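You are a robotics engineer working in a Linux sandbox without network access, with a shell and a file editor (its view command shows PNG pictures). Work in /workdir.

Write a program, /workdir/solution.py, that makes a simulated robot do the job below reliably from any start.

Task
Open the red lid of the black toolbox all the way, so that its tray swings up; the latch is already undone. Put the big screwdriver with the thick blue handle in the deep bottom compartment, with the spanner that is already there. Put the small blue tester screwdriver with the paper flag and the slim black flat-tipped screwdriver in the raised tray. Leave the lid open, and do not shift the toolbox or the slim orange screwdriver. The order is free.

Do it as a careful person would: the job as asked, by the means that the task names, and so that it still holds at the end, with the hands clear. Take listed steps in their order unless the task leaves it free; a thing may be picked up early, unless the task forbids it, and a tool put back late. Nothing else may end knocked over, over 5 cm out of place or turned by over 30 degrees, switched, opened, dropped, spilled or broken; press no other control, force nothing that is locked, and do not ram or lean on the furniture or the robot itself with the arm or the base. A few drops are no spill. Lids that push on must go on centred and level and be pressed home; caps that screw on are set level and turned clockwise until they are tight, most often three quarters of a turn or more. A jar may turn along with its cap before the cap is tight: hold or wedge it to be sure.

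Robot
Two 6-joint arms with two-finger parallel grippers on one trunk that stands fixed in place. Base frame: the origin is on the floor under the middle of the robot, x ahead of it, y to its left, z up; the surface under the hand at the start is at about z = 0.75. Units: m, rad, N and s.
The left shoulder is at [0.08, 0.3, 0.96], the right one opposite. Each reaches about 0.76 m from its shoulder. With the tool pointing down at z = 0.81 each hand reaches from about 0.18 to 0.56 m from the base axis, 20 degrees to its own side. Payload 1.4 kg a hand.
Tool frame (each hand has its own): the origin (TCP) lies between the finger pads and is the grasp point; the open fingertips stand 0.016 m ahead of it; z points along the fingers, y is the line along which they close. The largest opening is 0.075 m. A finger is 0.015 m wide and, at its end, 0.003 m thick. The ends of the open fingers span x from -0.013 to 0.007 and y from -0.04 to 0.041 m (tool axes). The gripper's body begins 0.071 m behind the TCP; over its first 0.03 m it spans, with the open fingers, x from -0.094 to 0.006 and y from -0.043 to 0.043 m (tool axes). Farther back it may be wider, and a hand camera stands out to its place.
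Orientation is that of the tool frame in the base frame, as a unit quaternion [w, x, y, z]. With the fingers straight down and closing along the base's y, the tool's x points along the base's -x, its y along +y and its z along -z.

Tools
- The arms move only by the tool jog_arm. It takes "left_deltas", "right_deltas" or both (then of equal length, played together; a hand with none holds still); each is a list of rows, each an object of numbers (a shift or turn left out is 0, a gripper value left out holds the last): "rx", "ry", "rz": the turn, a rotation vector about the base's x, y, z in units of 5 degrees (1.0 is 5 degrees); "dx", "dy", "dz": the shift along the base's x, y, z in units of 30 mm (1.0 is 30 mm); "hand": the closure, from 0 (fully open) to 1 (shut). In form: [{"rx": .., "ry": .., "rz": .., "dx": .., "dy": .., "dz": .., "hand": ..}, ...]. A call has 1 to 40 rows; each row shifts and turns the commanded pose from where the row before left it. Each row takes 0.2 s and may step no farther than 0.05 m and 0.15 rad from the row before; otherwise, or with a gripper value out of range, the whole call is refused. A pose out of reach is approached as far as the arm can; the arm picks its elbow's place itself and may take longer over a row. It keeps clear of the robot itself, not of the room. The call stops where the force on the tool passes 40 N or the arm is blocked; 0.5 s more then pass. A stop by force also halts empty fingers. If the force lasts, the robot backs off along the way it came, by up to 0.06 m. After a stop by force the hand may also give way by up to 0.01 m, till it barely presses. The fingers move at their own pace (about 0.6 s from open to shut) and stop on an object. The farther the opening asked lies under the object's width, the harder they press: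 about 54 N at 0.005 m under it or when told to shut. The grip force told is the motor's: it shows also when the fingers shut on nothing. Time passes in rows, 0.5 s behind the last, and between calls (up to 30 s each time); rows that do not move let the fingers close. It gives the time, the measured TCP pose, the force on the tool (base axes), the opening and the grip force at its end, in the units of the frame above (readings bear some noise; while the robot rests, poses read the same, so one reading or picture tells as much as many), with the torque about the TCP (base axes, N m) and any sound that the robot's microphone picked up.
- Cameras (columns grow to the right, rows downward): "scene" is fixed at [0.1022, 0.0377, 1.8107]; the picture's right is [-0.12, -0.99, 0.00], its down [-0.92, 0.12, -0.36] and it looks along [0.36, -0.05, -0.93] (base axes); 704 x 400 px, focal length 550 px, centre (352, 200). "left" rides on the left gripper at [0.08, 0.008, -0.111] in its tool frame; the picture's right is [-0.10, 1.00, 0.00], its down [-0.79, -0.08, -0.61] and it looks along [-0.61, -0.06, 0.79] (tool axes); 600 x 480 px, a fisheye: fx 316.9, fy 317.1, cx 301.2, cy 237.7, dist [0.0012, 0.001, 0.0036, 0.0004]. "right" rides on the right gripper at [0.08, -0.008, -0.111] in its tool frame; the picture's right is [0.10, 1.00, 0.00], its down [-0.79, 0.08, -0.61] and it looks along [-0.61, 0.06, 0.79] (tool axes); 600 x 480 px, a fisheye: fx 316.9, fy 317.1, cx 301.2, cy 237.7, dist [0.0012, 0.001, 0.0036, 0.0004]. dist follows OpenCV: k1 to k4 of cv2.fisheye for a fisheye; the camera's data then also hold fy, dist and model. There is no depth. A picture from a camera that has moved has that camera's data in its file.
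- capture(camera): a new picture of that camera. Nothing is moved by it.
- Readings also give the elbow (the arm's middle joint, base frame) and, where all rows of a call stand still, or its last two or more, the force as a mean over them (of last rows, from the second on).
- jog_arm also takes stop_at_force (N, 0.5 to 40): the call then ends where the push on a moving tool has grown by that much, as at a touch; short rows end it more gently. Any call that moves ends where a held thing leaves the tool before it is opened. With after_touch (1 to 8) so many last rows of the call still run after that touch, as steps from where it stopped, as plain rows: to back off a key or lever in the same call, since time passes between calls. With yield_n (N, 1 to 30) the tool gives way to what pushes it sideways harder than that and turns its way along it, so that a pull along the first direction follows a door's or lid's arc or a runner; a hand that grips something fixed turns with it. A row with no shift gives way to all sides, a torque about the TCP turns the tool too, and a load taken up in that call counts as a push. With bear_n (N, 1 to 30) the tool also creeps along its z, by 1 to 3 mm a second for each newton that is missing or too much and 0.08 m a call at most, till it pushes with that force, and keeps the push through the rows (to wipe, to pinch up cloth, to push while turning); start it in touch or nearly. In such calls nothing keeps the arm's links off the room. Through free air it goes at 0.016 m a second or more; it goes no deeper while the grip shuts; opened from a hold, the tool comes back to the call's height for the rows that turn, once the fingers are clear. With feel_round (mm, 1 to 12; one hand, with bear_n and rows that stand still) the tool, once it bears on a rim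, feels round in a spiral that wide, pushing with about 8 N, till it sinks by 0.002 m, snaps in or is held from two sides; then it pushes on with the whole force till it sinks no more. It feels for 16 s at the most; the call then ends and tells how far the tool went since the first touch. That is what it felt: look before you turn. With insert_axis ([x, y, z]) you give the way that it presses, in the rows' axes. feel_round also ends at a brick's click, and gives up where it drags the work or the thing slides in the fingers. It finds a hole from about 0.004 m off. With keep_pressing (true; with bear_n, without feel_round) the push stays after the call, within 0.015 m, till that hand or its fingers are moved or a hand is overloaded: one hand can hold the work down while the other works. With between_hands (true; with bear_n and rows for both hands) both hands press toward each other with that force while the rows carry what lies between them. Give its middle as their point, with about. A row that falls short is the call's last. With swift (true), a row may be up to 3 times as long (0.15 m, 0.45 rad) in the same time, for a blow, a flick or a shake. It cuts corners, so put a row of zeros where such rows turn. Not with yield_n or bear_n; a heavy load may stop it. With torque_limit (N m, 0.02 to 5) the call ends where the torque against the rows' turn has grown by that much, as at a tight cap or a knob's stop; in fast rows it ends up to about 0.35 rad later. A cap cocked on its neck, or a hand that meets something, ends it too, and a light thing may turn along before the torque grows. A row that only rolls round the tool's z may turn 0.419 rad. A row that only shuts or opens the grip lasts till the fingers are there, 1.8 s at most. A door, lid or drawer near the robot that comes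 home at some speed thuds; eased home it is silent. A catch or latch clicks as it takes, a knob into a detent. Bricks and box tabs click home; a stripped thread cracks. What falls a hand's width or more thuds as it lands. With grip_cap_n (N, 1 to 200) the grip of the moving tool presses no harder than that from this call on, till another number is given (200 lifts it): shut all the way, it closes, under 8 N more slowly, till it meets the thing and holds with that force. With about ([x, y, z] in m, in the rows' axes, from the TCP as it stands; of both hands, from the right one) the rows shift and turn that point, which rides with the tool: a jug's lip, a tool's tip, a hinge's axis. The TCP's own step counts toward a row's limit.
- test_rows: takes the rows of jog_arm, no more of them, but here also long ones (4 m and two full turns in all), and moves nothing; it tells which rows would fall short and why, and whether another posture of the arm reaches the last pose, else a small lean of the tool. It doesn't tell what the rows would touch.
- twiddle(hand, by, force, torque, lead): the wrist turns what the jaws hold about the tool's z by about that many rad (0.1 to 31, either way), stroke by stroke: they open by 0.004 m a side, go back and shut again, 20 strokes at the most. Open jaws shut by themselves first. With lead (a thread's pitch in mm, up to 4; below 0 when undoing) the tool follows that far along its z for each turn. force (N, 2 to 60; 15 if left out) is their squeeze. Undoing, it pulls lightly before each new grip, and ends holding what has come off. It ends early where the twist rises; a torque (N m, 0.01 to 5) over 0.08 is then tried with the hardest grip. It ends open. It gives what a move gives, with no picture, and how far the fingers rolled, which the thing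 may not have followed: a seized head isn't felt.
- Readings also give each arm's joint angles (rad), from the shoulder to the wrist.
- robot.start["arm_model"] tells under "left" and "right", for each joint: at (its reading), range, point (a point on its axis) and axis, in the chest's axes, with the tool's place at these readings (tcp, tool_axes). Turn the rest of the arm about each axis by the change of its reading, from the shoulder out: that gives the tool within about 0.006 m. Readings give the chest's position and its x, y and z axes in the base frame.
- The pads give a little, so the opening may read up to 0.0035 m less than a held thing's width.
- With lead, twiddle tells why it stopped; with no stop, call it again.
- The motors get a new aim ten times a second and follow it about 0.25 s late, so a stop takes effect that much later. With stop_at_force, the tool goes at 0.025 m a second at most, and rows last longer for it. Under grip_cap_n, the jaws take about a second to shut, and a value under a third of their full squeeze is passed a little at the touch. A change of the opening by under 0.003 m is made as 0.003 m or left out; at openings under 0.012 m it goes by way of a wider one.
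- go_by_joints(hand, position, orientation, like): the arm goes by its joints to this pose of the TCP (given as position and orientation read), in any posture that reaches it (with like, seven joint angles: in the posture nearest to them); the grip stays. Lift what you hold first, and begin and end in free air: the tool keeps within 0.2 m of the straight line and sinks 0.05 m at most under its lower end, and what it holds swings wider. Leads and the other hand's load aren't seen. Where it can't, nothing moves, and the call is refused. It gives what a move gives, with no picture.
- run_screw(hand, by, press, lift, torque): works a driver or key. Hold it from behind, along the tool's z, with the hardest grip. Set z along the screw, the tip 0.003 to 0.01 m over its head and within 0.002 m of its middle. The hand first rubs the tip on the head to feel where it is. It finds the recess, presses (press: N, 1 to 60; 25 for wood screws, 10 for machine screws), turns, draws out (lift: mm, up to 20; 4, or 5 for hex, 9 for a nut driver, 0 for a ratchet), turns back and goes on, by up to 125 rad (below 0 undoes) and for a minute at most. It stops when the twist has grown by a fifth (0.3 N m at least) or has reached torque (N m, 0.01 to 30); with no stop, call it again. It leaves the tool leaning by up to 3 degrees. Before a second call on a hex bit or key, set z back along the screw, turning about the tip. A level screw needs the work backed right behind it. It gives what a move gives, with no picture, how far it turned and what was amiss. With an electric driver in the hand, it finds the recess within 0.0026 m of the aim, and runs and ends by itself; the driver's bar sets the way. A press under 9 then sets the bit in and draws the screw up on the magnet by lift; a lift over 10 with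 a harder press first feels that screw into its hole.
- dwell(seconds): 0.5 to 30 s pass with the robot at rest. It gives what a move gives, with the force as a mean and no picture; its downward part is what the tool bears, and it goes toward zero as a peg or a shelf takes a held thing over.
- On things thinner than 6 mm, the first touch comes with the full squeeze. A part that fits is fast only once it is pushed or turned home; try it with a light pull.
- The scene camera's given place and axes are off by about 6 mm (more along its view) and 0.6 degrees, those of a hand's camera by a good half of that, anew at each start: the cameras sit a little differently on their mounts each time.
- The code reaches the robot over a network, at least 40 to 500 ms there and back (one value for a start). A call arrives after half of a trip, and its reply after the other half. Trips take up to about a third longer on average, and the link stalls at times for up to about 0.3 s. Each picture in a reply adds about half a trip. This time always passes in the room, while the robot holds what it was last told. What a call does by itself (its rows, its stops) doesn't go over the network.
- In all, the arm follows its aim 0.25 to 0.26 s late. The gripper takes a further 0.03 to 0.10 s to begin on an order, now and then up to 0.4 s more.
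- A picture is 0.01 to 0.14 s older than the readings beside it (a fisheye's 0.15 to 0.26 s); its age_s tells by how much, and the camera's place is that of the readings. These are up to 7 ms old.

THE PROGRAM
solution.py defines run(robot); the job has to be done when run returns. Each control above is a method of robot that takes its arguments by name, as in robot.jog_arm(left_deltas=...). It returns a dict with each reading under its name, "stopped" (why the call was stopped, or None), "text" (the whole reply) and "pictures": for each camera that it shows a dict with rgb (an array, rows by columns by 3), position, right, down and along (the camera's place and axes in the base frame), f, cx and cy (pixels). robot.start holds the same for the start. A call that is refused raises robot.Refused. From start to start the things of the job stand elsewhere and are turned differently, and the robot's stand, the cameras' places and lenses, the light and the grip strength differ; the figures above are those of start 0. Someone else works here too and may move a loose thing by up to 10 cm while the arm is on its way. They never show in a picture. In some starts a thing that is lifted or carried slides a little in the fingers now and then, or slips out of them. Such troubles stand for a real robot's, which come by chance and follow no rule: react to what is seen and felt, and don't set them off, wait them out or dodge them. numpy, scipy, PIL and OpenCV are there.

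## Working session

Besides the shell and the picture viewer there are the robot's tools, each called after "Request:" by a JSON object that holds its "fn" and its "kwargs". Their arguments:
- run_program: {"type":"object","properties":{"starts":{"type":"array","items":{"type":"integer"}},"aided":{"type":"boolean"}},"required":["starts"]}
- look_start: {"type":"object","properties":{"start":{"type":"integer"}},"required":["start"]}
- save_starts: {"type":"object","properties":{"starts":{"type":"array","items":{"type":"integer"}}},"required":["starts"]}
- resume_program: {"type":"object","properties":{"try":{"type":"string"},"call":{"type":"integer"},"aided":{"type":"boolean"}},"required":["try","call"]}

Start 0 reads:
time_s: 0.0
left_position: [0.3994, 0.3025, 0.8849]
left_orientation: [0.005, 0.0, 1.0, 0.004]
left_force: [0.8, 0.5, -0.8]
left_wrist_torque: [0.04, 0.03, 0.02]
left_gripper_width: 0.0749
left_gripper_force: 0.0
left_joint angles: [-0.003, 0.466, 0.0, 1.627, 1.038, 1.578, -0.003]
left_elbow: [0.1988, 0.3, 1.196]
right_position: [0.3971, -0.303, 0.8837]
right_orientation: [0.0, 0.0, 1.0, -0.004]
right_force: [-0.7, 0.1, 0.3]
right_wrist_torque: [0.02, -0.03, 0.0]
right_gripper_width: 0.0749
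right_gripper_force: 0.0
right_joint angles: [-0.005, 0.468, 0.0, 1.63, 1.044, 1.578, -0.005]
right_elbow: [0.1989, -0.3008, 1.1961]
chest position: [0.0, -0.0001, 0.9601]
chest axes: [[1.0, 0.0, 0.0], [0.0, 1.0, 0.0], [0.0, 0.0, 1.0]]
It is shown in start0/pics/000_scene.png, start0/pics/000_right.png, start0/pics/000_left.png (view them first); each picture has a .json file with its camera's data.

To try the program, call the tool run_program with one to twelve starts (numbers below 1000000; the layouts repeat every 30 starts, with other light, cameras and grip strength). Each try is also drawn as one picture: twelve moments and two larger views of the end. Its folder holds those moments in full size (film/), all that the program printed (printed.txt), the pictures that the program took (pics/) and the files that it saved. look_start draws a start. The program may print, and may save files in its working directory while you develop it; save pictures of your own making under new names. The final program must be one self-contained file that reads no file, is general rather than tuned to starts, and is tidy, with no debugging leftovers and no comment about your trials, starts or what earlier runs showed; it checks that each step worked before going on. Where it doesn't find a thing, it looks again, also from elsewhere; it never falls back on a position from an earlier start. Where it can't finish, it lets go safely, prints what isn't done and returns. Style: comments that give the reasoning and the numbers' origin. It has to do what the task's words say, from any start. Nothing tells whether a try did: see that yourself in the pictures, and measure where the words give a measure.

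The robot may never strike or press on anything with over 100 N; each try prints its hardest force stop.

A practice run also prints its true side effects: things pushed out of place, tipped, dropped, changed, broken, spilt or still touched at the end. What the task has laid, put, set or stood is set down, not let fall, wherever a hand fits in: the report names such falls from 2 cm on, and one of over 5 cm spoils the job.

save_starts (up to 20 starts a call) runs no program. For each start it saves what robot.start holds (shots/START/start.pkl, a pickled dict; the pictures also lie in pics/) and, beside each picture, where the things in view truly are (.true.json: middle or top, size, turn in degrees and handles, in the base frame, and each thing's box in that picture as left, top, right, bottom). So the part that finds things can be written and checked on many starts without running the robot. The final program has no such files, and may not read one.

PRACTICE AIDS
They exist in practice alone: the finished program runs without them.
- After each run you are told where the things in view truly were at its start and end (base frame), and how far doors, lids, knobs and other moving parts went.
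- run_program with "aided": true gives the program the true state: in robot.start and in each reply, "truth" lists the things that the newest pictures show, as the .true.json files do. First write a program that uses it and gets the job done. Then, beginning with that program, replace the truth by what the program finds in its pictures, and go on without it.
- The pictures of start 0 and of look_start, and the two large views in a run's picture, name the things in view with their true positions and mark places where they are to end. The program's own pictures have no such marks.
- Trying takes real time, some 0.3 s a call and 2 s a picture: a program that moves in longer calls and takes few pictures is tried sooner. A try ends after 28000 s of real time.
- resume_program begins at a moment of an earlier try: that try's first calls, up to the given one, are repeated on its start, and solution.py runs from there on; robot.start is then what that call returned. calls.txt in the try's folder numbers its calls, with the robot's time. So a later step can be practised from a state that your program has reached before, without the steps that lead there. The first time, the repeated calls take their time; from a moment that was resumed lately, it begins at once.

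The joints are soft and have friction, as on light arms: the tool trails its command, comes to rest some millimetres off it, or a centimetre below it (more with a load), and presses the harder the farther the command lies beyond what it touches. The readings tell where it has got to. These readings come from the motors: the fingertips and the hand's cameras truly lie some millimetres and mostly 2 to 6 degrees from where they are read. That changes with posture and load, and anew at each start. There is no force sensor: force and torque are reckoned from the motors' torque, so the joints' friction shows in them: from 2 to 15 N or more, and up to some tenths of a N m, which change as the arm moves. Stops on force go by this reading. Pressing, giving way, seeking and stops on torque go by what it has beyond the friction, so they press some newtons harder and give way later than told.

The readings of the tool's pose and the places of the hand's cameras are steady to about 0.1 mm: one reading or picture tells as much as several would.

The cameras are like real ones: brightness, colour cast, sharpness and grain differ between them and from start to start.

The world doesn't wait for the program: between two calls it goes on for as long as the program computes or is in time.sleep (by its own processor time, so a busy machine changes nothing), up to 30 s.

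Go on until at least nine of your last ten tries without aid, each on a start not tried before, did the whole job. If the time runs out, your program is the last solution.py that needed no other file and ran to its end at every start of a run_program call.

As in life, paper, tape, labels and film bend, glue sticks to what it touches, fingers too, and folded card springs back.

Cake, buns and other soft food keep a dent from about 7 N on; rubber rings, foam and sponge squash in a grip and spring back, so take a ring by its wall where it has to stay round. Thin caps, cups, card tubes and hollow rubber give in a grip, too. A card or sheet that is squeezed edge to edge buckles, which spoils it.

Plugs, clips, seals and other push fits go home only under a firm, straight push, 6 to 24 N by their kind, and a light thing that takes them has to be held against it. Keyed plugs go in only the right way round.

```bash
cd /workdir; ls -laR . | head -50; cat start0/pics/*.json; nproc; free -g; python3 -c "import cv2, scipy, numpy; print(cv2.__version__, scipy.__version__, numpy.__version__)"; pip list 2>/dev/null
```

```text
.:
total 16
drwxr-xr-x  4 agent agent 4096 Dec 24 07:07 .
drwxr-xr-x 22 root  root  4096 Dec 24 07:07 ..
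drwxr-xr-x  2 agent agent 4096 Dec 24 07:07 pics
drwxr-xr-x  3 agent agent 4096 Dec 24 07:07 start0

./pics:
total 8
drwxr-xr-x 2 agent agent 4096 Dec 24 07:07 .
drwxr-xr-x 4 agent agent 4096 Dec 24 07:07 ..

./start0:
total 12
drwxr-xr-x 3 agent agent 4096 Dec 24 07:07 .
drwxr-xr-x 4 agent agent 4096 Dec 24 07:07 ..
drwxr-xr-x 2 agent agent 4096 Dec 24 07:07 pics

./start0/pics:
total 1116
drwxr-xr-x 2 agent agent   4096 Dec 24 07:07 .
drwxr-xr-x 3 agent agent   4096 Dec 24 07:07 ..
-rw-r--r-- 1 agent agent    270 Jan  1  1970 000_left.json
-rw-r--r-- 1 agent agent 341706 Jan  1  1970 000_left.png
-rw-r--r-- 1 agent agent    272 Jan  1  1970 000_right.json
-rw-r--r-- 1 agent agent 369498 Jan  1  1970 000_right.png
-rw-r--r-- 1 agent agent    198 Jan  1  1970 000_scene.json
-rw-r--r-- 1 agent agent 404272 Jan  1  1970 000_scene.png
{"position": [0.3182, 0.309, 0.9951], "right": [0.0981, 0.9951, 0.0096], "down": [0.7808, -0.083, 0.6193], "along": [0.617, -0.0532, -0.7852], "f": 316.9, "cx": 301.2, "cy": 237.7, "fy": 317.1, "dist": [0.0012, 0.001, 0.0036, 0.0004], "model": "fisheye", "age_s": 0.234}{"position": [0.3172, -0.3113, 0.9953], "right": [-0.0981, 0.9951, -0.006], "down": [0.7867, 0.0814, 0.612], "along": [0.6095, 0.0553, -0.7908], "f": 316.9, "cx": 301.2, "cy": 237.7, "fy": 317.1, "dist": [0.0012, 0.001, 0.0036, 0.0004], "model": "fisheye", "age_s": 0.186}{"position": [0.1022, 0.0377, 1.8107], "right": [-0.124, -0.9923, 0.0], "down": [-0.9244, 0.1155, -0.3634], "along": [0.3606, -0.0451, -0.9316], "f": 549.5, "cx": 352.0, "cy": 200.0, "age_s": 0.096}2
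               total        used        free      shared  buff/cache   available
Mem:               3           0           3           0           0           3
Swap:              0           0           0
4.12.0 1.16.1 2.3.5
```

View /workdir/start0/pics/000_scene.png

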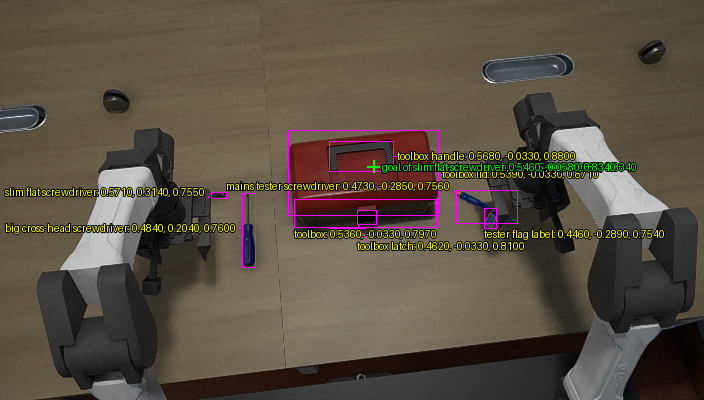

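View /workdir/start0/pics/000_right.png

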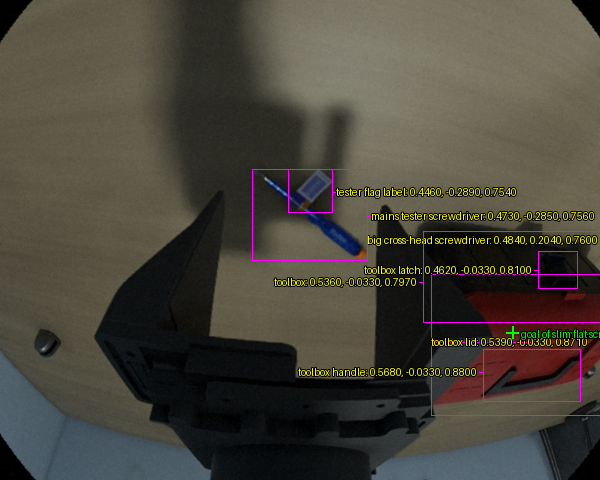

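View /workdir/start0/pics/000_left.png

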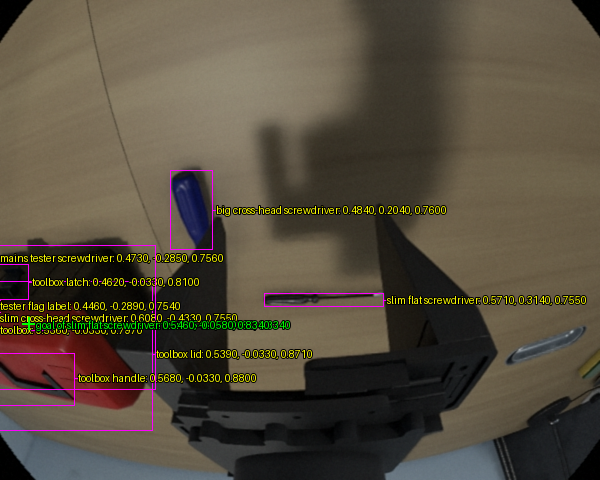

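Request:
{"fn": "save_starts", "kwargs": {"starts": [0,1,2,3,4,5,6,7,8,9,10,11,12,13,14,15,16,17,18,19]}}

```text
shots/0: start.pkl, pics/000_scene.true.json, pics/000_right.true.json, pics/000_left.true.json
shots/1: start.pkl, pics/000_scene.true.json, pics/000_right.true.json, pics/000_left.true.json
shots/2: start.pkl, pics/000_scene.true.json, pics/000_right.true.json, pics/000_left.true.json
shots/3: start.pkl, pics/000_scene.true.json, pics/000_right.true.json, pics/000_left.true.json
shots/4: start.pkl, pics/000_scene.true.json, pics/000_right.true.json, pics/000_left.true.json
shots/5: start.pkl, pics/000_scene.true.json, pics/000_right.true.json, pics/000_left.true.json
shots/6: start.pkl, pics/000_scene.true.json, pics/000_right.true.json, pics/000_left.true.json
shots/7: start.pkl, pics/000_scene.true.json, pics/000_right.true.json, pics/000_left.true.json
shots/8: start.pkl, pics/000_scene.true.json, pics/000_right.true.json, pics/000_left.true.json
shots/9: start.pkl, pics/000_scene.true.json, pics/000_right.true.json, pics/000_left.true.json
shots/10: start.pkl, pics/000_scene.true.json, pics/000_right.true.json, pics/000_left.true.json
shots/11: start.pkl, pics/000_scene.true.json, pics/000_right.true.json, pics/000_left.true.json
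shots/12: start.pkl, pics/000_scene.true.json, pics/000_right.true.json, pics/000_left.true.json
shots/13: start.pkl, pics/000_scene.true.json, pics/000_right.true.json, pics/000_left.true.json
shots/14: start.pkl, pics/000_scene.true.json, pics/000_right.true.json, pics/000_left.true.json
shots/15: start.pkl, pics/000_scene.true.json, pics/000_right.true.json, pics/000_left.true.json
shots/16: start.pkl, pics/000_scene.true.json, pics/000_right.true.json, pics/000_left.true.json
shots/17: start.pkl, pics/000_scene.true.json, pics/000_right.true.json, pics/000_left.true.json
shots/18: start.pkl, pics/000_scene.true.json, pics/000_right.true.json, pics/000_left.true.json
shots/19: start.pkl, pics/000_scene.true.json, pics/000_right.true.json, pics/000_left.true.json
```

Request:
{"fn": "look_start", "kwargs": {"start": 1}}

```text
time_s: 0.0
left_position: [0.3963, 0.3015, 0.8859]
left_orientation: [-0.001, 0.002, 1.0, 0.003]
left_force: [-0.7, -0.6, -0.1]
left_wrist_torque: [0.01, 0.05, 0.01]
left_gripper_width: 0.075
left_gripper_force: 0.1
left_joint angles: [-0.002, 0.464, 0.0, 1.627, 1.052, 1.576, -0.005]
left_elbow: [0.198, 0.3, 1.196]
right_position: [0.3947, -0.2996, 0.8843]
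right_orientation: [-0.005, -0.005, 1.0, -0.003]
right_force: [0.6, 0.4, -0.6]
right_wrist_torque: [-0.01, 0.03, 0.05]
right_gripper_width: 0.075
right_gripper_force: 0.0
right_joint angles: [0.005, 0.468, 0.0, 1.628, 1.054, 1.576, -0.005]
right_elbow: [0.199, -0.2988, 1.1961]
chest position: [-0.0, -0.0, 0.9601]
chest axes: [[1.0, 0.0, 0.0], [0.0, 1.0, 0.0], [0.0, 0.0, 1.0]]
pictures: runs/002_start1/pics/000_scene.png, runs/002_start1/pics/000_right.png, runs/002_start1/pics/000_left.png
```

Request:
{"fn": "save_starts", "kwargs": {"starts": [20,21,22,23,24,25,26,27,28,29]}}

```text
shots/20: start.pkl, pics/000_scene.true.json, pics/000_right.true.json, pics/000_left.true.json
shots/21: start.pkl, pics/000_scene.true.json, pics/000_right.true.json, pics/000_left.true.json
shots/22: start.pkl, pics/000_scene.true.json, pics/000_right.true.json, pics/000_left.true.json
shots/23: start.pkl, pics/000_scene.true.json, pics/000_right.true.json, pics/000_left.true.json
shots/24: start.pkl, pics/000_scene.true.json, pics/000_right.true.json, pics/000_left.true.json
shots/25: start.pkl, pics/000_scene.true.json, pics/000_right.true.json, pics/000_left.true.json
shots/26: start.pkl, pics/000_scene.true.json, pics/000_right.true.json, pics/000_left.true.json
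shots/27: start.pkl, pics/000_scene.true.json, pics/000_right.true.json, pics/000_left.true.json
shots/28: start.pkl, pics/000_scene.true.json, pics/000_right.true.json, pics/000_left.true.json
shots/29: start.pkl, pics/000_scene.true.json, pics/000_right.true.json, pics/000_left.true.json
```

```bash
cd /workdir; ls shots/0 shots/0/pics; cat shots/0/pics/000_scene.true.json; echo; cat shots/0/pics/000_left.true.json; python3 -c "
import pickle
s=pickle.load(open('shots/0/start.pkl','rb'))
for k,v in s.items():
    if k=='pictures':
        for c,p in v.items(): print(c,{a:(b if a!='rgb' else b.shape) for a,b in p.items()})
    else: print(k,repr(v))
"
```

```text
shots/0:
pics
start.pkl

shots/0/pics:
000_left.json
000_left.png
000_left.true.json
000_right.json
000_right.png
000_right.true.json
000_scene.json
000_scene.png
000_scene.true.json
{"time_s": 0.0, "things": [{"name": "toolbox lid", "centre": [0.539, -0.033, 0.871], "handles": [[0.463, -0.033, 0.849]], "moves": "turns", "axis": [0.0, 1.0, 0.0], "pivot": [0.614, -0.033, 0.845], "now": -0.0, "shut_open": [0.0, 120.0], "box": [288, 130, 438, 215]}, {"name": "big cross-head screwdriver", "centre": [0.484, 0.204, 0.76], "size": [0.159, 0.028, 0.024], "yaw": -2.0, "tilt": 3, "foot_top_z": [0.744, 0.776], "box": [242, 193, 255, 267]}, {"name": "mains tester screwdriver", "centre": [0.473, -0.285, 0.756], "size": [0.137, 0.015, 0.013], "yaw": -125.0, "tilt": 2, "foot_top_z": [0.746, 0.765], "box": [456, 190, 517, 223]}, {"name": "toolbox tray inside", "top": [0.546, -0.058, 0.834], "size": [0.188, 0.058], "yaw": -90.0}, {"name": "slim flat screwdriver", "centre": [0.571, 0.314, 0.755], "size": [0.135, 0.012, 0.01], "yaw": 85.0, "tilt": 0, "foot_top_z": [0.75, 0.76], "box": [211, 192, 226, 198]}, {"name": "tester flag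 label", "centre": [0.446, -0.289, 0.754], "moves": "turns", "axis": [-0.57, -0.82, -0.04], "pivot": [0.472, -0.287, 0.756], "now": 4.0, "shut_open": [0.0, 170.0], "box": [484, 208, 496, 228]}, {"name": "slim cross-head screwdriver", "centre": [0.608, -0.433, 0.755], "size": [0.136, 0.012, 0.01], "yaw": 0.0, "tilt": 3, "foot_top_z": [0.746, 0.763]}, {"name": "toolbox latch", "centre": [0.462, -0.033, 0.81], "handles": [[0.461, -0.033, 0.801]], "moves": "turns", "axis": [0.0, -1.0, 0.0], "pivot": [0.463, -0.033, 0.828], "now": 160.0, "shut_open": [0.0, 160.0], "box": [357, 210, 376, 224]}, {"name": "toolbox handle", "centre": [0.568, -0.033, 0.88], "handles": [[0.576, -0.033, 0.88]], "moves": "turns", "axis": [0.0, -1.0, 0.0], "pivot": [0.54, -0.033, 0.88], "now": -0.0, "shut_open": [0.0, 90.0], "box": [329, 141, 393, 171]}, {"name": "toolbox", "centre": [0.536, -0.033, 0.797], "size": [0.277, 0.154, 0.095], "yaw": -90.0, "tilt": 0, "foot_top_z": [0.75, 0.845], "box": [294, 199, 436, 227]}]}
{"time_s": 0.0, "things": [{"name": "toolbox lid", "centre": [0.539, -0.033, 0.871], "handles": [[0.463, -0.033, 0.849]], "moves": "turns", "axis": [0.0, 1.0, 0.0], "pivot": [0.614, -0.033, 0.845], "now": -0.0, "shut_open": [0.0, 120.0], "box": [-57, 281, 152, 430]}, {"name": "big cross-head screwdriver", "centre": [0.484, 0.204, 0.76], "size": [0.159, 0.028, 0.024], "yaw": -2.0, "tilt": 3, "foot_top_z": [0.744, 0.776], "box": [170, 170, 212, 249]}, {"name": "mains tester screwdriver", "centre": [0.473, -0.285, 0.756], "size": [0.137, 0.015, 0.013], "yaw": -125.0, "tilt": 2, "foot_top_z": [0.746, 0.765], "box": [-62, 251, -19, 285]}, {"name": "toolbox tray inside", "top": [0.546, -0.058, 0.834], "size": [0.188, 0.058], "yaw": -90.0}, {"name": "slim flat screwdriver", "centre": [0.571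, 0.314, 0.755], "size": [0.135, 0.012, 0.01], "yaw": 85.0, "tilt": 0, "foot_top_z": [0.75, 0.76], "box": [264, 293, 383, 306]}, {"name": "tester flag label", "centre": [0.446, -0.289, 0.754], "moves": "turns", "axis": [-0.57, -0.82, -0.04], "pivot": [0.472, -0.287, 0.756], "now": 4.0, "shut_open": [0.0, 170.0], "box": [-52, 246, -43, 268]}, {"name": "slim cross-head screwdriver", "centre": [0.608, -0.433, 0.755], "size": [0.136, 0.012, 0.01], "yaw": 0.0, "tilt": 3, "foot_top_z": [0.746, 0.763], "box": [-51, 296, -44, 306]}, {"name": "toolbox latch", "centre": [0.462, -0.033, 0.81], "handles": [[0.461, -0.033, 0.801]], "moves": "turns", "axis": [0.0, -1.0, 0.0], "pivot": [0.463, -0.033, 0.828], "now": 160.0, "shut_open": [0.0, 160.0], "box": [-7, 264, 28, 299]}, {"name": "toolbox handle", "centre": [0.568, -0.033, 0.88], "handles": [[0.576, -0.033, 0.88]], "moves": "turns", "axis": [0.0, -1.0, 0.0], "pivot": [0.54, -0.033, 0.88], "now": -0.0, "shut_open": [0.0, 90.0], "box": [-9, 353, 74, 405]}, {"name": "toolbox", "centre": [0.536, -0.033, 0.797], "size": [0.277, 0.154, 0.095], "yaw": -90.0, "tilt": 0, "foot_top_z": [0.75, 0.845], "box": [-49, 245, 155, 389]}]}stopped None
text 'time_s: 0.0\nleft_position: [0.3994, 0.3025, 0.8849]\nleft_orientation: [0.005, 0.0, 1.0, 0.004]\nleft_force: [0.8, 0.5, -0.8]\nleft_wrist_torque: [0.04, 0.03, 0.02]\nleft_gripper_width: 0.0749\nleft_gripper_force: 0.0\nleft_joint angles: [-0.003, 0.466, 0.0, 1.627, 1.038, 1.578, -0.003]\nleft_elbow: [0.1988, 0.3, 1.196]\nright_position: [0.3971, -0.303, 0.8837]\nright_orientation: [0.0, 0.0, 1.0, -0.004]\nright_force: [-0.7, 0.1, 0.3]\nright_wrist_torque: [0.02, -0.03, 0.0]\nright_gripper_width: 0.0749\nright_gripper_force: 0.0\nright_joint angles: [-0.005, 0.468, 0.0, 1.63, 1.044, 1.578, -0.005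]\nright_elbow: [0.1989, -0.3008, 1.1961]\nchest position: [0.0, -0.0001, 0.9601]\nchest axes: [[1.0, 0.0, 0.0], [0.0, 1.0, 0.0], [0.0, 0.0, 1.0]]'
time_s 0.0
left_position [0.3994, 0.3025, 0.8849]
left_orientation [0.005, 0.0, 1.0, 0.004]
left_force [0.8, 0.5, -0.8]
left_wrist_torque [0.04, 0.03, 0.02]
left_gripper_width 0.0749
left_gripper_force 0.0
left_joint angles [-0.003, 0.466, 0.0, 1.627, 1.038, 1.578, -0.003]
left_elbow [0.1988, 0.3, 1.196]
right_position [0.3971, -0.303, 0.8837]
right_orientation [0.0, 0.0, 1.0, -0.004]
right_force [-0.7, 0.1, 0.3]
right_wrist_torque [0.02, -0.03, 0.0]
right_gripper_width 0.0749
right_gripper_force 0.0
right_joint angles [-0.005, 0.468, 0.0, 1.63, 1.044, 1.578, -0.005]
right_elbow [0.1989, -0.3008, 1.1961]
chest position [0.0, -0.0001, 0.9601]
chest axes [[1.0, 0.0, 0.0], [0.0, 1.0, 0.0], [0.0, 0.0, 1.0]]
scene {'position': array([0.1022, 0.0377, 1.8107]), 'right': array([-0.124 , -0.9923,  0.    ]), 'down': array([-0.9244,  0.1155, -0.3634]), 'along': array([ 0.3606, -0.0451, -0.9316]), 'f': 549.5, 'cx': 352.0, 'cy': 200.0, 'age_s': 0.096, 'rgb': (400, 704, 3)}
right {'position': array([ 0.3172, -0.3113,  0.9953]), 'right': array([-0.0981,  0.9951, -0.006 ]), 'down': array([0.7867, 0.0814, 0.612 ]), 'along': array([ 0.6095,  0.0553, -0.7908]), 'f': 316.9, 'cx': 301.2, 'cy': 237.7, 'fy': 317.1, 'dist': array([0.0012, 0.001 , 0.0036, 0.0004]), 'model': 'fisheye', 'age_s': 0.186, 'rgb': (480, 600, 3)}
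left {'position': array([0.3182, 0.309 , 0.9951]), 'right': array([0.0981, 0.9951, 0.0096]), 'down': array([ 0.7808, -0.083 ,  0.6193]), 'along': array([ 0.617 , -0.0532, -0.7852]), 'f': 316.9, 'cx': 301.2, 'cy': 237.7, 'fy': 317.1, 'dist': array([0.0012, 0.001 , 0.0036, 0.0004]), 'model': 'fisheye', 'age_s': 0.234, 'rgb': (480, 600, 3)}
arm_model {'left': {'at': [-0.00279, 0.46635, 0.0, 1.627, 1.0383, 1.57795, -0.00349], 'range': [[-2.58309, 3.01942], [-1.53589, 2.05949], [0.0, 0.0], [0.03491, 3.05433], [-1.53589, 1.53589], [0.03491, 3.10669], [-2.05949, 2.05949]], 'point': [[0.06, 0.3, -0.0409], [0.08, 0.3, 0.0], [0.08, 0.3, 0.0], [0.1987, 0.3004, 0.2358], [0.4409, 0.3011, 0.1655], [0.4812, 0.3012, 0.0919], [0.442, 0.3013, 0.0563]], 'axis': [[0.0, 0.0, -1.0], [-0.0028, 1.0, 0.0], [0.0, 0.0, 0.0], [-0.0028, 1.0, 0.0], [-0.0028, 1.0, 0.0], [0.9999, 0.0028, 0.01], [-0.01, -0.0073, 0.9999]], 'slides': [False, False, False, False, False, False, False], 'tcp': [0.3994, 0.3023, -0.0752], 'tool_axes': [[-1.0, 0.0007, -0.01], [0.0006, 1.0, 0.0073], [0.01, 0.0073, -0.9999]]}, 'right': {'at': [-0.00489, 0.4681, 0.0, 1.63014, 1.04301, 1.57813, -0.00559], 'range': [[-2.58309, 3.01942], [-1.53589, 2.05949], [0.0, 0.0], [0.03491, 3.05433], [-1.53589, 1.53589], [0.03491, 3.10669], [-2.05949, 2.05949]], 'point': [[0.06, -0.3, -0.0409], [0.08, -0.3001, 0.0], [0.08, -0.3001, 0.0], [0.1991, -0.3007, 0.2356], [0.441, -0.3018, 0.1642], [0.4806, -0.3021, 0.0902], [0.4411, -0.3021, 0.0549]], 'axis': [[0.0, 0.0, 1.0], [0.0049, 1.0, 0.0], [0.0, 0.0, 0.0], [0.0049, 1.0, 0.0], [0.0049, 1.0, 0.0], [-1.0, 0.0049, -0.0005], [0.0005, -0.0073, -1.0]], 'slides': [False, False, False, False, False, False, False], 'tcp': [0.3971, -0.3031, -0.0762], 'tool_axes': [[-1.0, -0.0007, -0.0005], [-0.0006, 1.0, -0.0073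], [0.0005, -0.0073, -1.0]]}}
```

```bash
cd /workdir; mkdir -p tools; cat > tools/truth_table.py <<'E'
import json,glob
for s in range(30):
    T={}
    for c in ['scene','left','right']:
        for t in json.load(open(f'shots/{s}/pics/000_{c}.true.json'))['things']:
            T.setdefault(t['name'],t)
    def f(n):
        t=T.get(n)
        if not t: return '   --   '
        c=t['centre']; return f"({c[0]:.3f},{c[1]:6.3f},{c[2]:.3f}) {t['yaw']:5.0f}"
    print(s, 'box',f('toolbox'),T['toolbox']['size'],'| big',f('big cross-head screwdriver'),'| tes',f('mains tester screwdriver'),'| flat',f('slim flat screwdriver'),'| or',f('slim cross-head screwdriver'))
    print('     ',[ (n,T[n]['size']) for n in T if 'screwdriver' in n], [n for n in T if 'screwdr' not in n and 'toolbox' not in n], T.get('tester flag label',{}).get('now'))
E
python3 tools/truth_table.py
python3 -c "
from PIL import Image
for k in range(3):
    W=Image.new('RGB',(704*3,400*4))
    for i in range(10):
        W.paste(Image.open(f'shots/{k*10+i}/pics/000_scene.png'),((i%3)*704,(i//3)*400))
    W.save(f'pics/m{k}.png')
"
```

```text
0 box (0.536,-0.033,0.797)   -90 [0.277, 0.154, 0.095] | big (0.484, 0.204,0.760)    -2 | tes (0.473,-0.285,0.756)  -125 | flat (0.571, 0.314,0.755)    85 | or (0.608,-0.433,0.755)     0
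      [('big cross-head screwdriver', [0.159, 0.028, 0.024]), ('mains tester screwdriver', [0.137, 0.015, 0.013]), ('slim flat screwdriver', [0.135, 0.012, 0.01]), ('slim cross-head screwdriver', [0.136, 0.012, 0.01])] ['tester flag label'] 4.0
1 box (0.413,-0.100,0.797)   -90 [0.277, 0.154, 0.095] | big (0.327, 0.176,0.760)   -90 | tes (0.395,-0.350,0.756)     0 | flat (0.543, 0.210,0.755)   -88 | or (0.485,-0.500,0.755)     0
      [('big cross-head screwdriver', [0.159, 0.028, 0.024]), ('mains tester screwdriver', [0.137, 0.015, 0.013]), ('slim flat screwdriver', [0.135, 0.012, 0.01]), ('slim cross-head screwdriver', [0.136, 0.012, 0.01])] ['tester flag label'] 4.0
2 box (0.486,-0.215,0.797)   -90 [0.277, 0.154, 0.095] | big (0.425, 0.024,0.760)    56 | tes (0.445,-0.466,0.756)  -118 | flat (0.519, 0.077,0.755)    82 | or (0.558,-0.615,0.755)     0
      [('big cross-head screwdriver', [0.159, 0.028, 0.024]), ('mains tester screwdriver', [0.137, 0.015, 0.013]), ('slim flat screwdriver', [0.135, 0.012, 0.01]), ('slim cross-head screwdriver', [0.136, 0.012, 0.01])] ['tester flag label', 'right cable port cover'] 4.0
3 box (0.456,-0.050,0.797)   -90 [0.277, 0.154, 0.095] | big (0.370, 0.226,0.760)   -90 | tes (0.567,-0.282,0.756)    11 | flat (0.488, 0.252,0.755)    38 | or (0.528,-0.450,0.755)     0
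      [('big cross-head screwdriver', [0.159, 0.028, 0.024]), ('mains tester screwdriver', [0.137, 0.015, 0.013]), ('slim flat screwdriver', [0.135, 0.012, 0.01]), ('slim cross-head screwdriver', [0.136, 0.012, 0.01])] ['tester flag label', 'right cable port cover'] 4.0
4 box (0.536,-0.077,0.797)   -90 [0.277, 0.154, 0.095] | big (0.452, 0.332,0.760)   -90 | tes (0.596,-0.416,0.756)   165 | flat (0.636, 0.252,0.755)   -18 | or (0.608,-0.477,0.755)     0
      [('big cross-head screwdriver', [0.159, 0.028, 0.024]), ('mains tester screwdriver', [0.137, 0.015, 0.013]), ('slim flat screwdriver', [0.135, 0.012, 0.01]), ('slim cross-head screwdriver', [0.136, 0.012, 0.01])] ['tester flag label', 'right cable port cover'] 4.0
5 box (0.452,-0.050,0.797)   -90 [0.277, 0.154, 0.095] | big (0.366, 0.226,0.760)   -90 | tes (0.539,-0.399,0.756)   164 | flat (0.576, 0.219,0.755)   -92 | or (0.524,-0.450,0.755)     0
      [('big cross-head screwdriver', [0.159, 0.028, 0.024]), ('mains tester screwdriver', [0.137, 0.015, 0.013]), ('slim flat screwdriver', [0.135, 0.012, 0.01]), ('slim cross-head screwdriver', [0.136, 0.012, 0.01])] ['tester flag label', 'right cable port cover'] 4.0
6 box (0.586,-0.160,0.797)   -90 [0.277, 0.154, 0.095] | big (0.583, 0.035,0.760)    20 | tes (0.670,-0.402,0.756)    61 | flat (0.656, 0.122,0.755)   158 | or (0.658,-0.560,0.755)     0
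      [('big cross-head screwdriver', [0.159, 0.028, 0.024]), ('mains tester screwdriver', [0.137, 0.015, 0.013]), ('slim flat screwdriver', [0.135, 0.012, 0.01]), ('slim cross-head screwdriver', [0.136, 0.012, 0.01])] ['tester flag label'] 4.0
7 box (0.586,-0.195,0.797)   -90 [0.277, 0.154, 0.095] | big (0.532, 0.174,0.760)    93 | tes (0.540,-0.452,0.756)  -171 | flat (0.670, 0.035,0.755)    29 | or (0.658,-0.595,0.755)     0
      [('big cross-head screwdriver', [0.159, 0.028, 0.024]), ('mains tester screwdriver', [0.137, 0.015, 0.013]), ('slim flat screwdriver', [0.135, 0.012, 0.01]), ('slim cross-head screwdriver', [0.136, 0.012, 0.01])] ['tester flag label'] 4.0
8 box (0.536,-0.037,0.797)   -90 [0.277, 0.154, 0.095] | big (0.471, 0.254,0.760)   156 | tes (0.628,-0.273,0.756)    55 | flat (0.551, 0.154,0.755)   -31 | or (0.608,-0.437,0.755)     0
      [('big cross-head screwdriver', [0.159, 0.028, 0.024]), ('mains tester screwdriver', [0.137, 0.015, 0.013]), ('slim flat screwdriver', [0.135, 0.012, 0.01]), ('slim cross-head screwdriver', [0.136, 0.012, 0.01])] ['tester flag label', 'right cable port cover'] 4.0
9 box (0.481, 0.000,0.797)   -90 [0.277, 0.154, 0.095] | big (0.395, 0.276,0.760)   -90 | tes (0.530,-0.246,0.756)   138 | flat (0.654, 0.312,0.755)    61 | or (0.553,-0.400,0.755)     0
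      [('big cross-head screwdriver', [0.159, 0.028, 0.024]), ('mains tester screwdriver', [0.137, 0.015, 0.013]), ('slim flat screwdriver', [0.135, 0.012, 0.01]), ('slim cross-head screwdriver', [0.136, 0.012, 0.01])] ['tester flag label'] 4.0
10 box (0.536, 0.044,0.797)   -90 [0.277, 0.154, 0.095] | big (0.477, 0.302,0.760)   -43 | tes (0.584,-0.220,0.756)   -42 | flat (0.613, 0.210,0.755)   175 | or (0.608,-0.356,0.755)     0
      [('big cross-head screwdriver', [0.159, 0.028, 0.024]), ('mains tester screwdriver', [0.137, 0.015, 0.013]), ('slim flat screwdriver', [0.135, 0.012, 0.01]), ('slim cross-head screwdriver', [0.136, 0.012, 0.01])] ['tester flag label', 'right cable port cover'] 4.0
11 box (0.527,-0.050,0.797)   -90 [0.277, 0.154, 0.095] | big (0.441, 0.226,0.760)   -90 | tes (0.549,-0.359,0.756)  -135 | flat (0.641, 0.292,0.755)    86 | or (0.599,-0.450,0.755)     0
      [('big cross-head screwdriver', [0.159, 0.028, 0.024]), ('mains tester screwdriver', [0.137, 0.015, 0.013]), ('slim flat screwdriver', [0.135, 0.012, 0.01]), ('slim cross-head screwdriver', [0.136, 0.012, 0.01])] ['tester flag label'] 4.0
12 box (0.536, 0.011,0.797)   -90 [0.277, 0.154, 0.095] | big (0.502, 0.290,0.760)  -114 | tes (0.519,-0.256,0.756)  -109 | flat (0.619, 0.257,0.755)    76 | or (0.608,-0.389,0.755)     0
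      [('big cross-head screwdriver', [0.159, 0.028, 0.024]), ('mains tester screwdriver', [0.137, 0.015, 0.013]), ('slim flat screwdriver', [0.135, 0.012, 0.01]), ('slim cross-head screwdriver', [0.136, 0.012, 0.01])] ['tester flag label', 'right cable port cover'] 4.0
13 box (0.570,-0.050,0.797)   -90 [0.277, 0.154, 0.095] | big (0.426, 0.161,0.760)   -90 | tes (0.458,-0.334,0.756)   163 | flat (0.564, 0.206,0.755)   118 | or (0.642,-0.450,0.755)     0
      [('big cross-head screwdriver', [0.159, 0.028, 0.024]), ('mains tester screwdriver', [0.137, 0.015, 0.013]), ('slim flat screwdriver', [0.135, 0.012, 0.01]), ('slim cross-head screwdriver', [0.136, 0.012, 0.01])] ['tester flag label', 'right cable port cover'] 4.0
14 box (0.536, 0.029,0.797)   -90 [0.277, 0.154, 0.095] | big (0.516, 0.237,0.760)   168 | tes (0.611,-0.263,0.756)    41 | flat (0.568, 0.350,0.755)   117 | or (0.608,-0.371,0.755)     0
      [('big cross-head screwdriver', [0.159, 0.028, 0.024]), ('mains tester screwdriver', [0.137, 0.015, 0.013]), ('slim flat screwdriver', [0.135, 0.012, 0.01]), ('slim cross-head screwdriver', [0.136, 0.012, 0.01])] ['tester flag label', 'right cable port cover'] 4.0
15 box (0.536, 0.145,0.797)   -90 [0.277, 0.154, 0.095] | big (0.450, 0.421,0.760)   -90 | tes (0.558,-0.081,0.756)   -91 | flat (0.530, 0.426,0.755)   114 | or (0.608,-0.255,0.755)     0
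      [('big cross-head screwdriver', [0.159, 0.028, 0.024]), ('mains tester screwdriver', [0.137, 0.015, 0.013]), ('slim flat screwdriver', [0.135, 0.012, 0.01]), ('slim cross-head screwdriver', [0.136, 0.012, 0.01])] ['tester flag label', 'right cable port cover'] 4.0
16 box (0.486,-0.182,0.797)   -90 [0.277, 0.154, 0.095] | big (0.400, 0.094,0.760)   -90 | tes (0.443,-0.424,0.756)   123 | flat (0.475, 0.134,0.755)  -109 | or (0.558,-0.582,0.755)     0
      [('big cross-head screwdriver', [0.159, 0.028, 0.024]), ('mains tester screwdriver', [0.137, 0.015, 0.013]), ('slim flat screwdriver', [0.135, 0.012, 0.01]), ('slim cross-head screwdriver', [0.136, 0.012, 0.01])] ['tester flag label', 'right cable port cover'] 4.0
17 box (0.576,-0.050,0.797)   -90 [0.277, 0.154, 0.095] | big (0.543, 0.340,0.760)    -5 | tes (0.592,-0.266,0.756)   150 | flat (0.635, 0.264,0.755)   -26 | or (0.648,-0.450,0.755)     0
      [('big cross-head screwdriver', [0.159, 0.028, 0.024]), ('mains tester screwdriver', [0.137, 0.015, 0.013]), ('slim flat screwdriver', [0.135, 0.012, 0.01]), ('slim cross-head screwdriver', [0.136, 0.012, 0.01])] ['tester flag label', 'right cable port cover'] 4.0
18 box (0.486,-0.225,0.797)   -90 [0.277, 0.154, 0.095] | big (0.397, 0.171,0.760)   169 | tes (0.444,-0.442,0.756)     0 | flat (0.560, 0.074,0.755)    76 | or (0.558,-0.625,0.755)     0
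      [('big cross-head screwdriver', [0.159, 0.028, 0.024]), ('mains tester screwdriver', [0.137, 0.015, 0.013]), ('slim flat screwdriver', [0.135, 0.012, 0.01]), ('slim cross-head screwdriver', [0.136, 0.012, 0.01])] ['tester flag label', 'right cable port cover'] 4.0
19 box (0.659,-0.050,0.797)   -90 [0.277, 0.154, 0.095] | big (0.500, 0.157,0.760)   121 | tes (0.569,-0.334,0.756)     8 | flat (0.639, 0.245,0.755)   -14 | or (0.731,-0.450,0.755)     0
      [('big cross-head screwdriver', [0.159, 0.028, 0.024]), ('mains tester screwdriver', [0.137, 0.015, 0.013]), ('slim flat screwdriver', [0.135, 0.012, 0.01]), ('slim cross-head screwdriver', [0.136, 0.012, 0.01])] ['tester flag label'] 4.0
20 box (0.486,-0.203,0.797)   -90 [0.277, 0.154, 0.095] | big (0.474, 0.152,0.760)   175 | tes (0.554,-0.426,0.756)    19 | flat (0.505, 0.087,0.755)   176 | or (0.558,-0.603,0.755)     0
      [('big cross-head screwdriver', [0.159, 0.028, 0.024]), ('mains tester screwdriver', [0.137, 0.015, 0.013]), ('slim flat screwdriver', [0.135, 0.012, 0.01]), ('slim cross-head screwdriver', [0.136, 0.012, 0.01])] ['tester flag label', 'right cable port cover'] 4.0
21 box (0.489, 0.000,0.797)   -90 [0.277, 0.154, 0.095] | big (0.403, 0.276,0.760)   -90 | tes (0.471,-0.250,0.756)     0 | flat (0.618, 0.305,0.755)   -88 | or (0.561,-0.400,0.755)     0
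      [('big cross-head screwdriver', [0.159, 0.028, 0.024]), ('mains tester screwdriver', [0.137, 0.015, 0.013]), ('slim flat screwdriver', [0.135, 0.012, 0.01]), ('slim cross-head screwdriver', [0.136, 0.012, 0.01])] ['tester flag label'] 4.0
22 box (0.586, 0.052,0.797)   -90 [0.277, 0.154, 0.095] | big (0.500, 0.328,0.760)   -90 | tes (0.671,-0.176,0.756)    -1 | flat (0.609, 0.327,0.755)   -41 | or (0.658,-0.348,0.755)     0
      [('big cross-head screwdriver', [0.159, 0.028, 0.024]), ('mains tester screwdriver', [0.137, 0.015, 0.013]), ('slim flat screwdriver', [0.135, 0.012, 0.01]), ('slim cross-head screwdriver', [0.136, 0.012, 0.01])] ['tester flag label'] 4.0
23 box (0.646,-0.100,0.797)   -90 [0.277, 0.154, 0.095] | big (0.531, 0.264,0.760)   -86 | tes (0.635,-0.371,0.756)   -78 | flat (0.539, 0.145,0.755)  -169 | or (0.718,-0.500,0.755)     0
      [('big cross-head screwdriver', [0.159, 0.028, 0.024]), ('mains tester screwdriver', [0.137, 0.015, 0.013]), ('slim flat screwdriver', [0.135, 0.012, 0.01]), ('slim cross-head screwdriver', [0.136, 0.012, 0.01])] ['tester flag label'] 4.0Traceback (most recent call last):
  File "/workdir/tools/truth_table.py", line 11, in <module>
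    print(s, 'box',f('toolbox'),T['toolbox']['size'],'| big',f('big cross-head screwdriver'),'| tes',f('mains tester screwdriver'),'| flat',f('slim flat screwdriver'),'| or',f('slim cross-head screwdriver'))
                                ~^^^^^^^^^^^
KeyError: 'toolbox'
```

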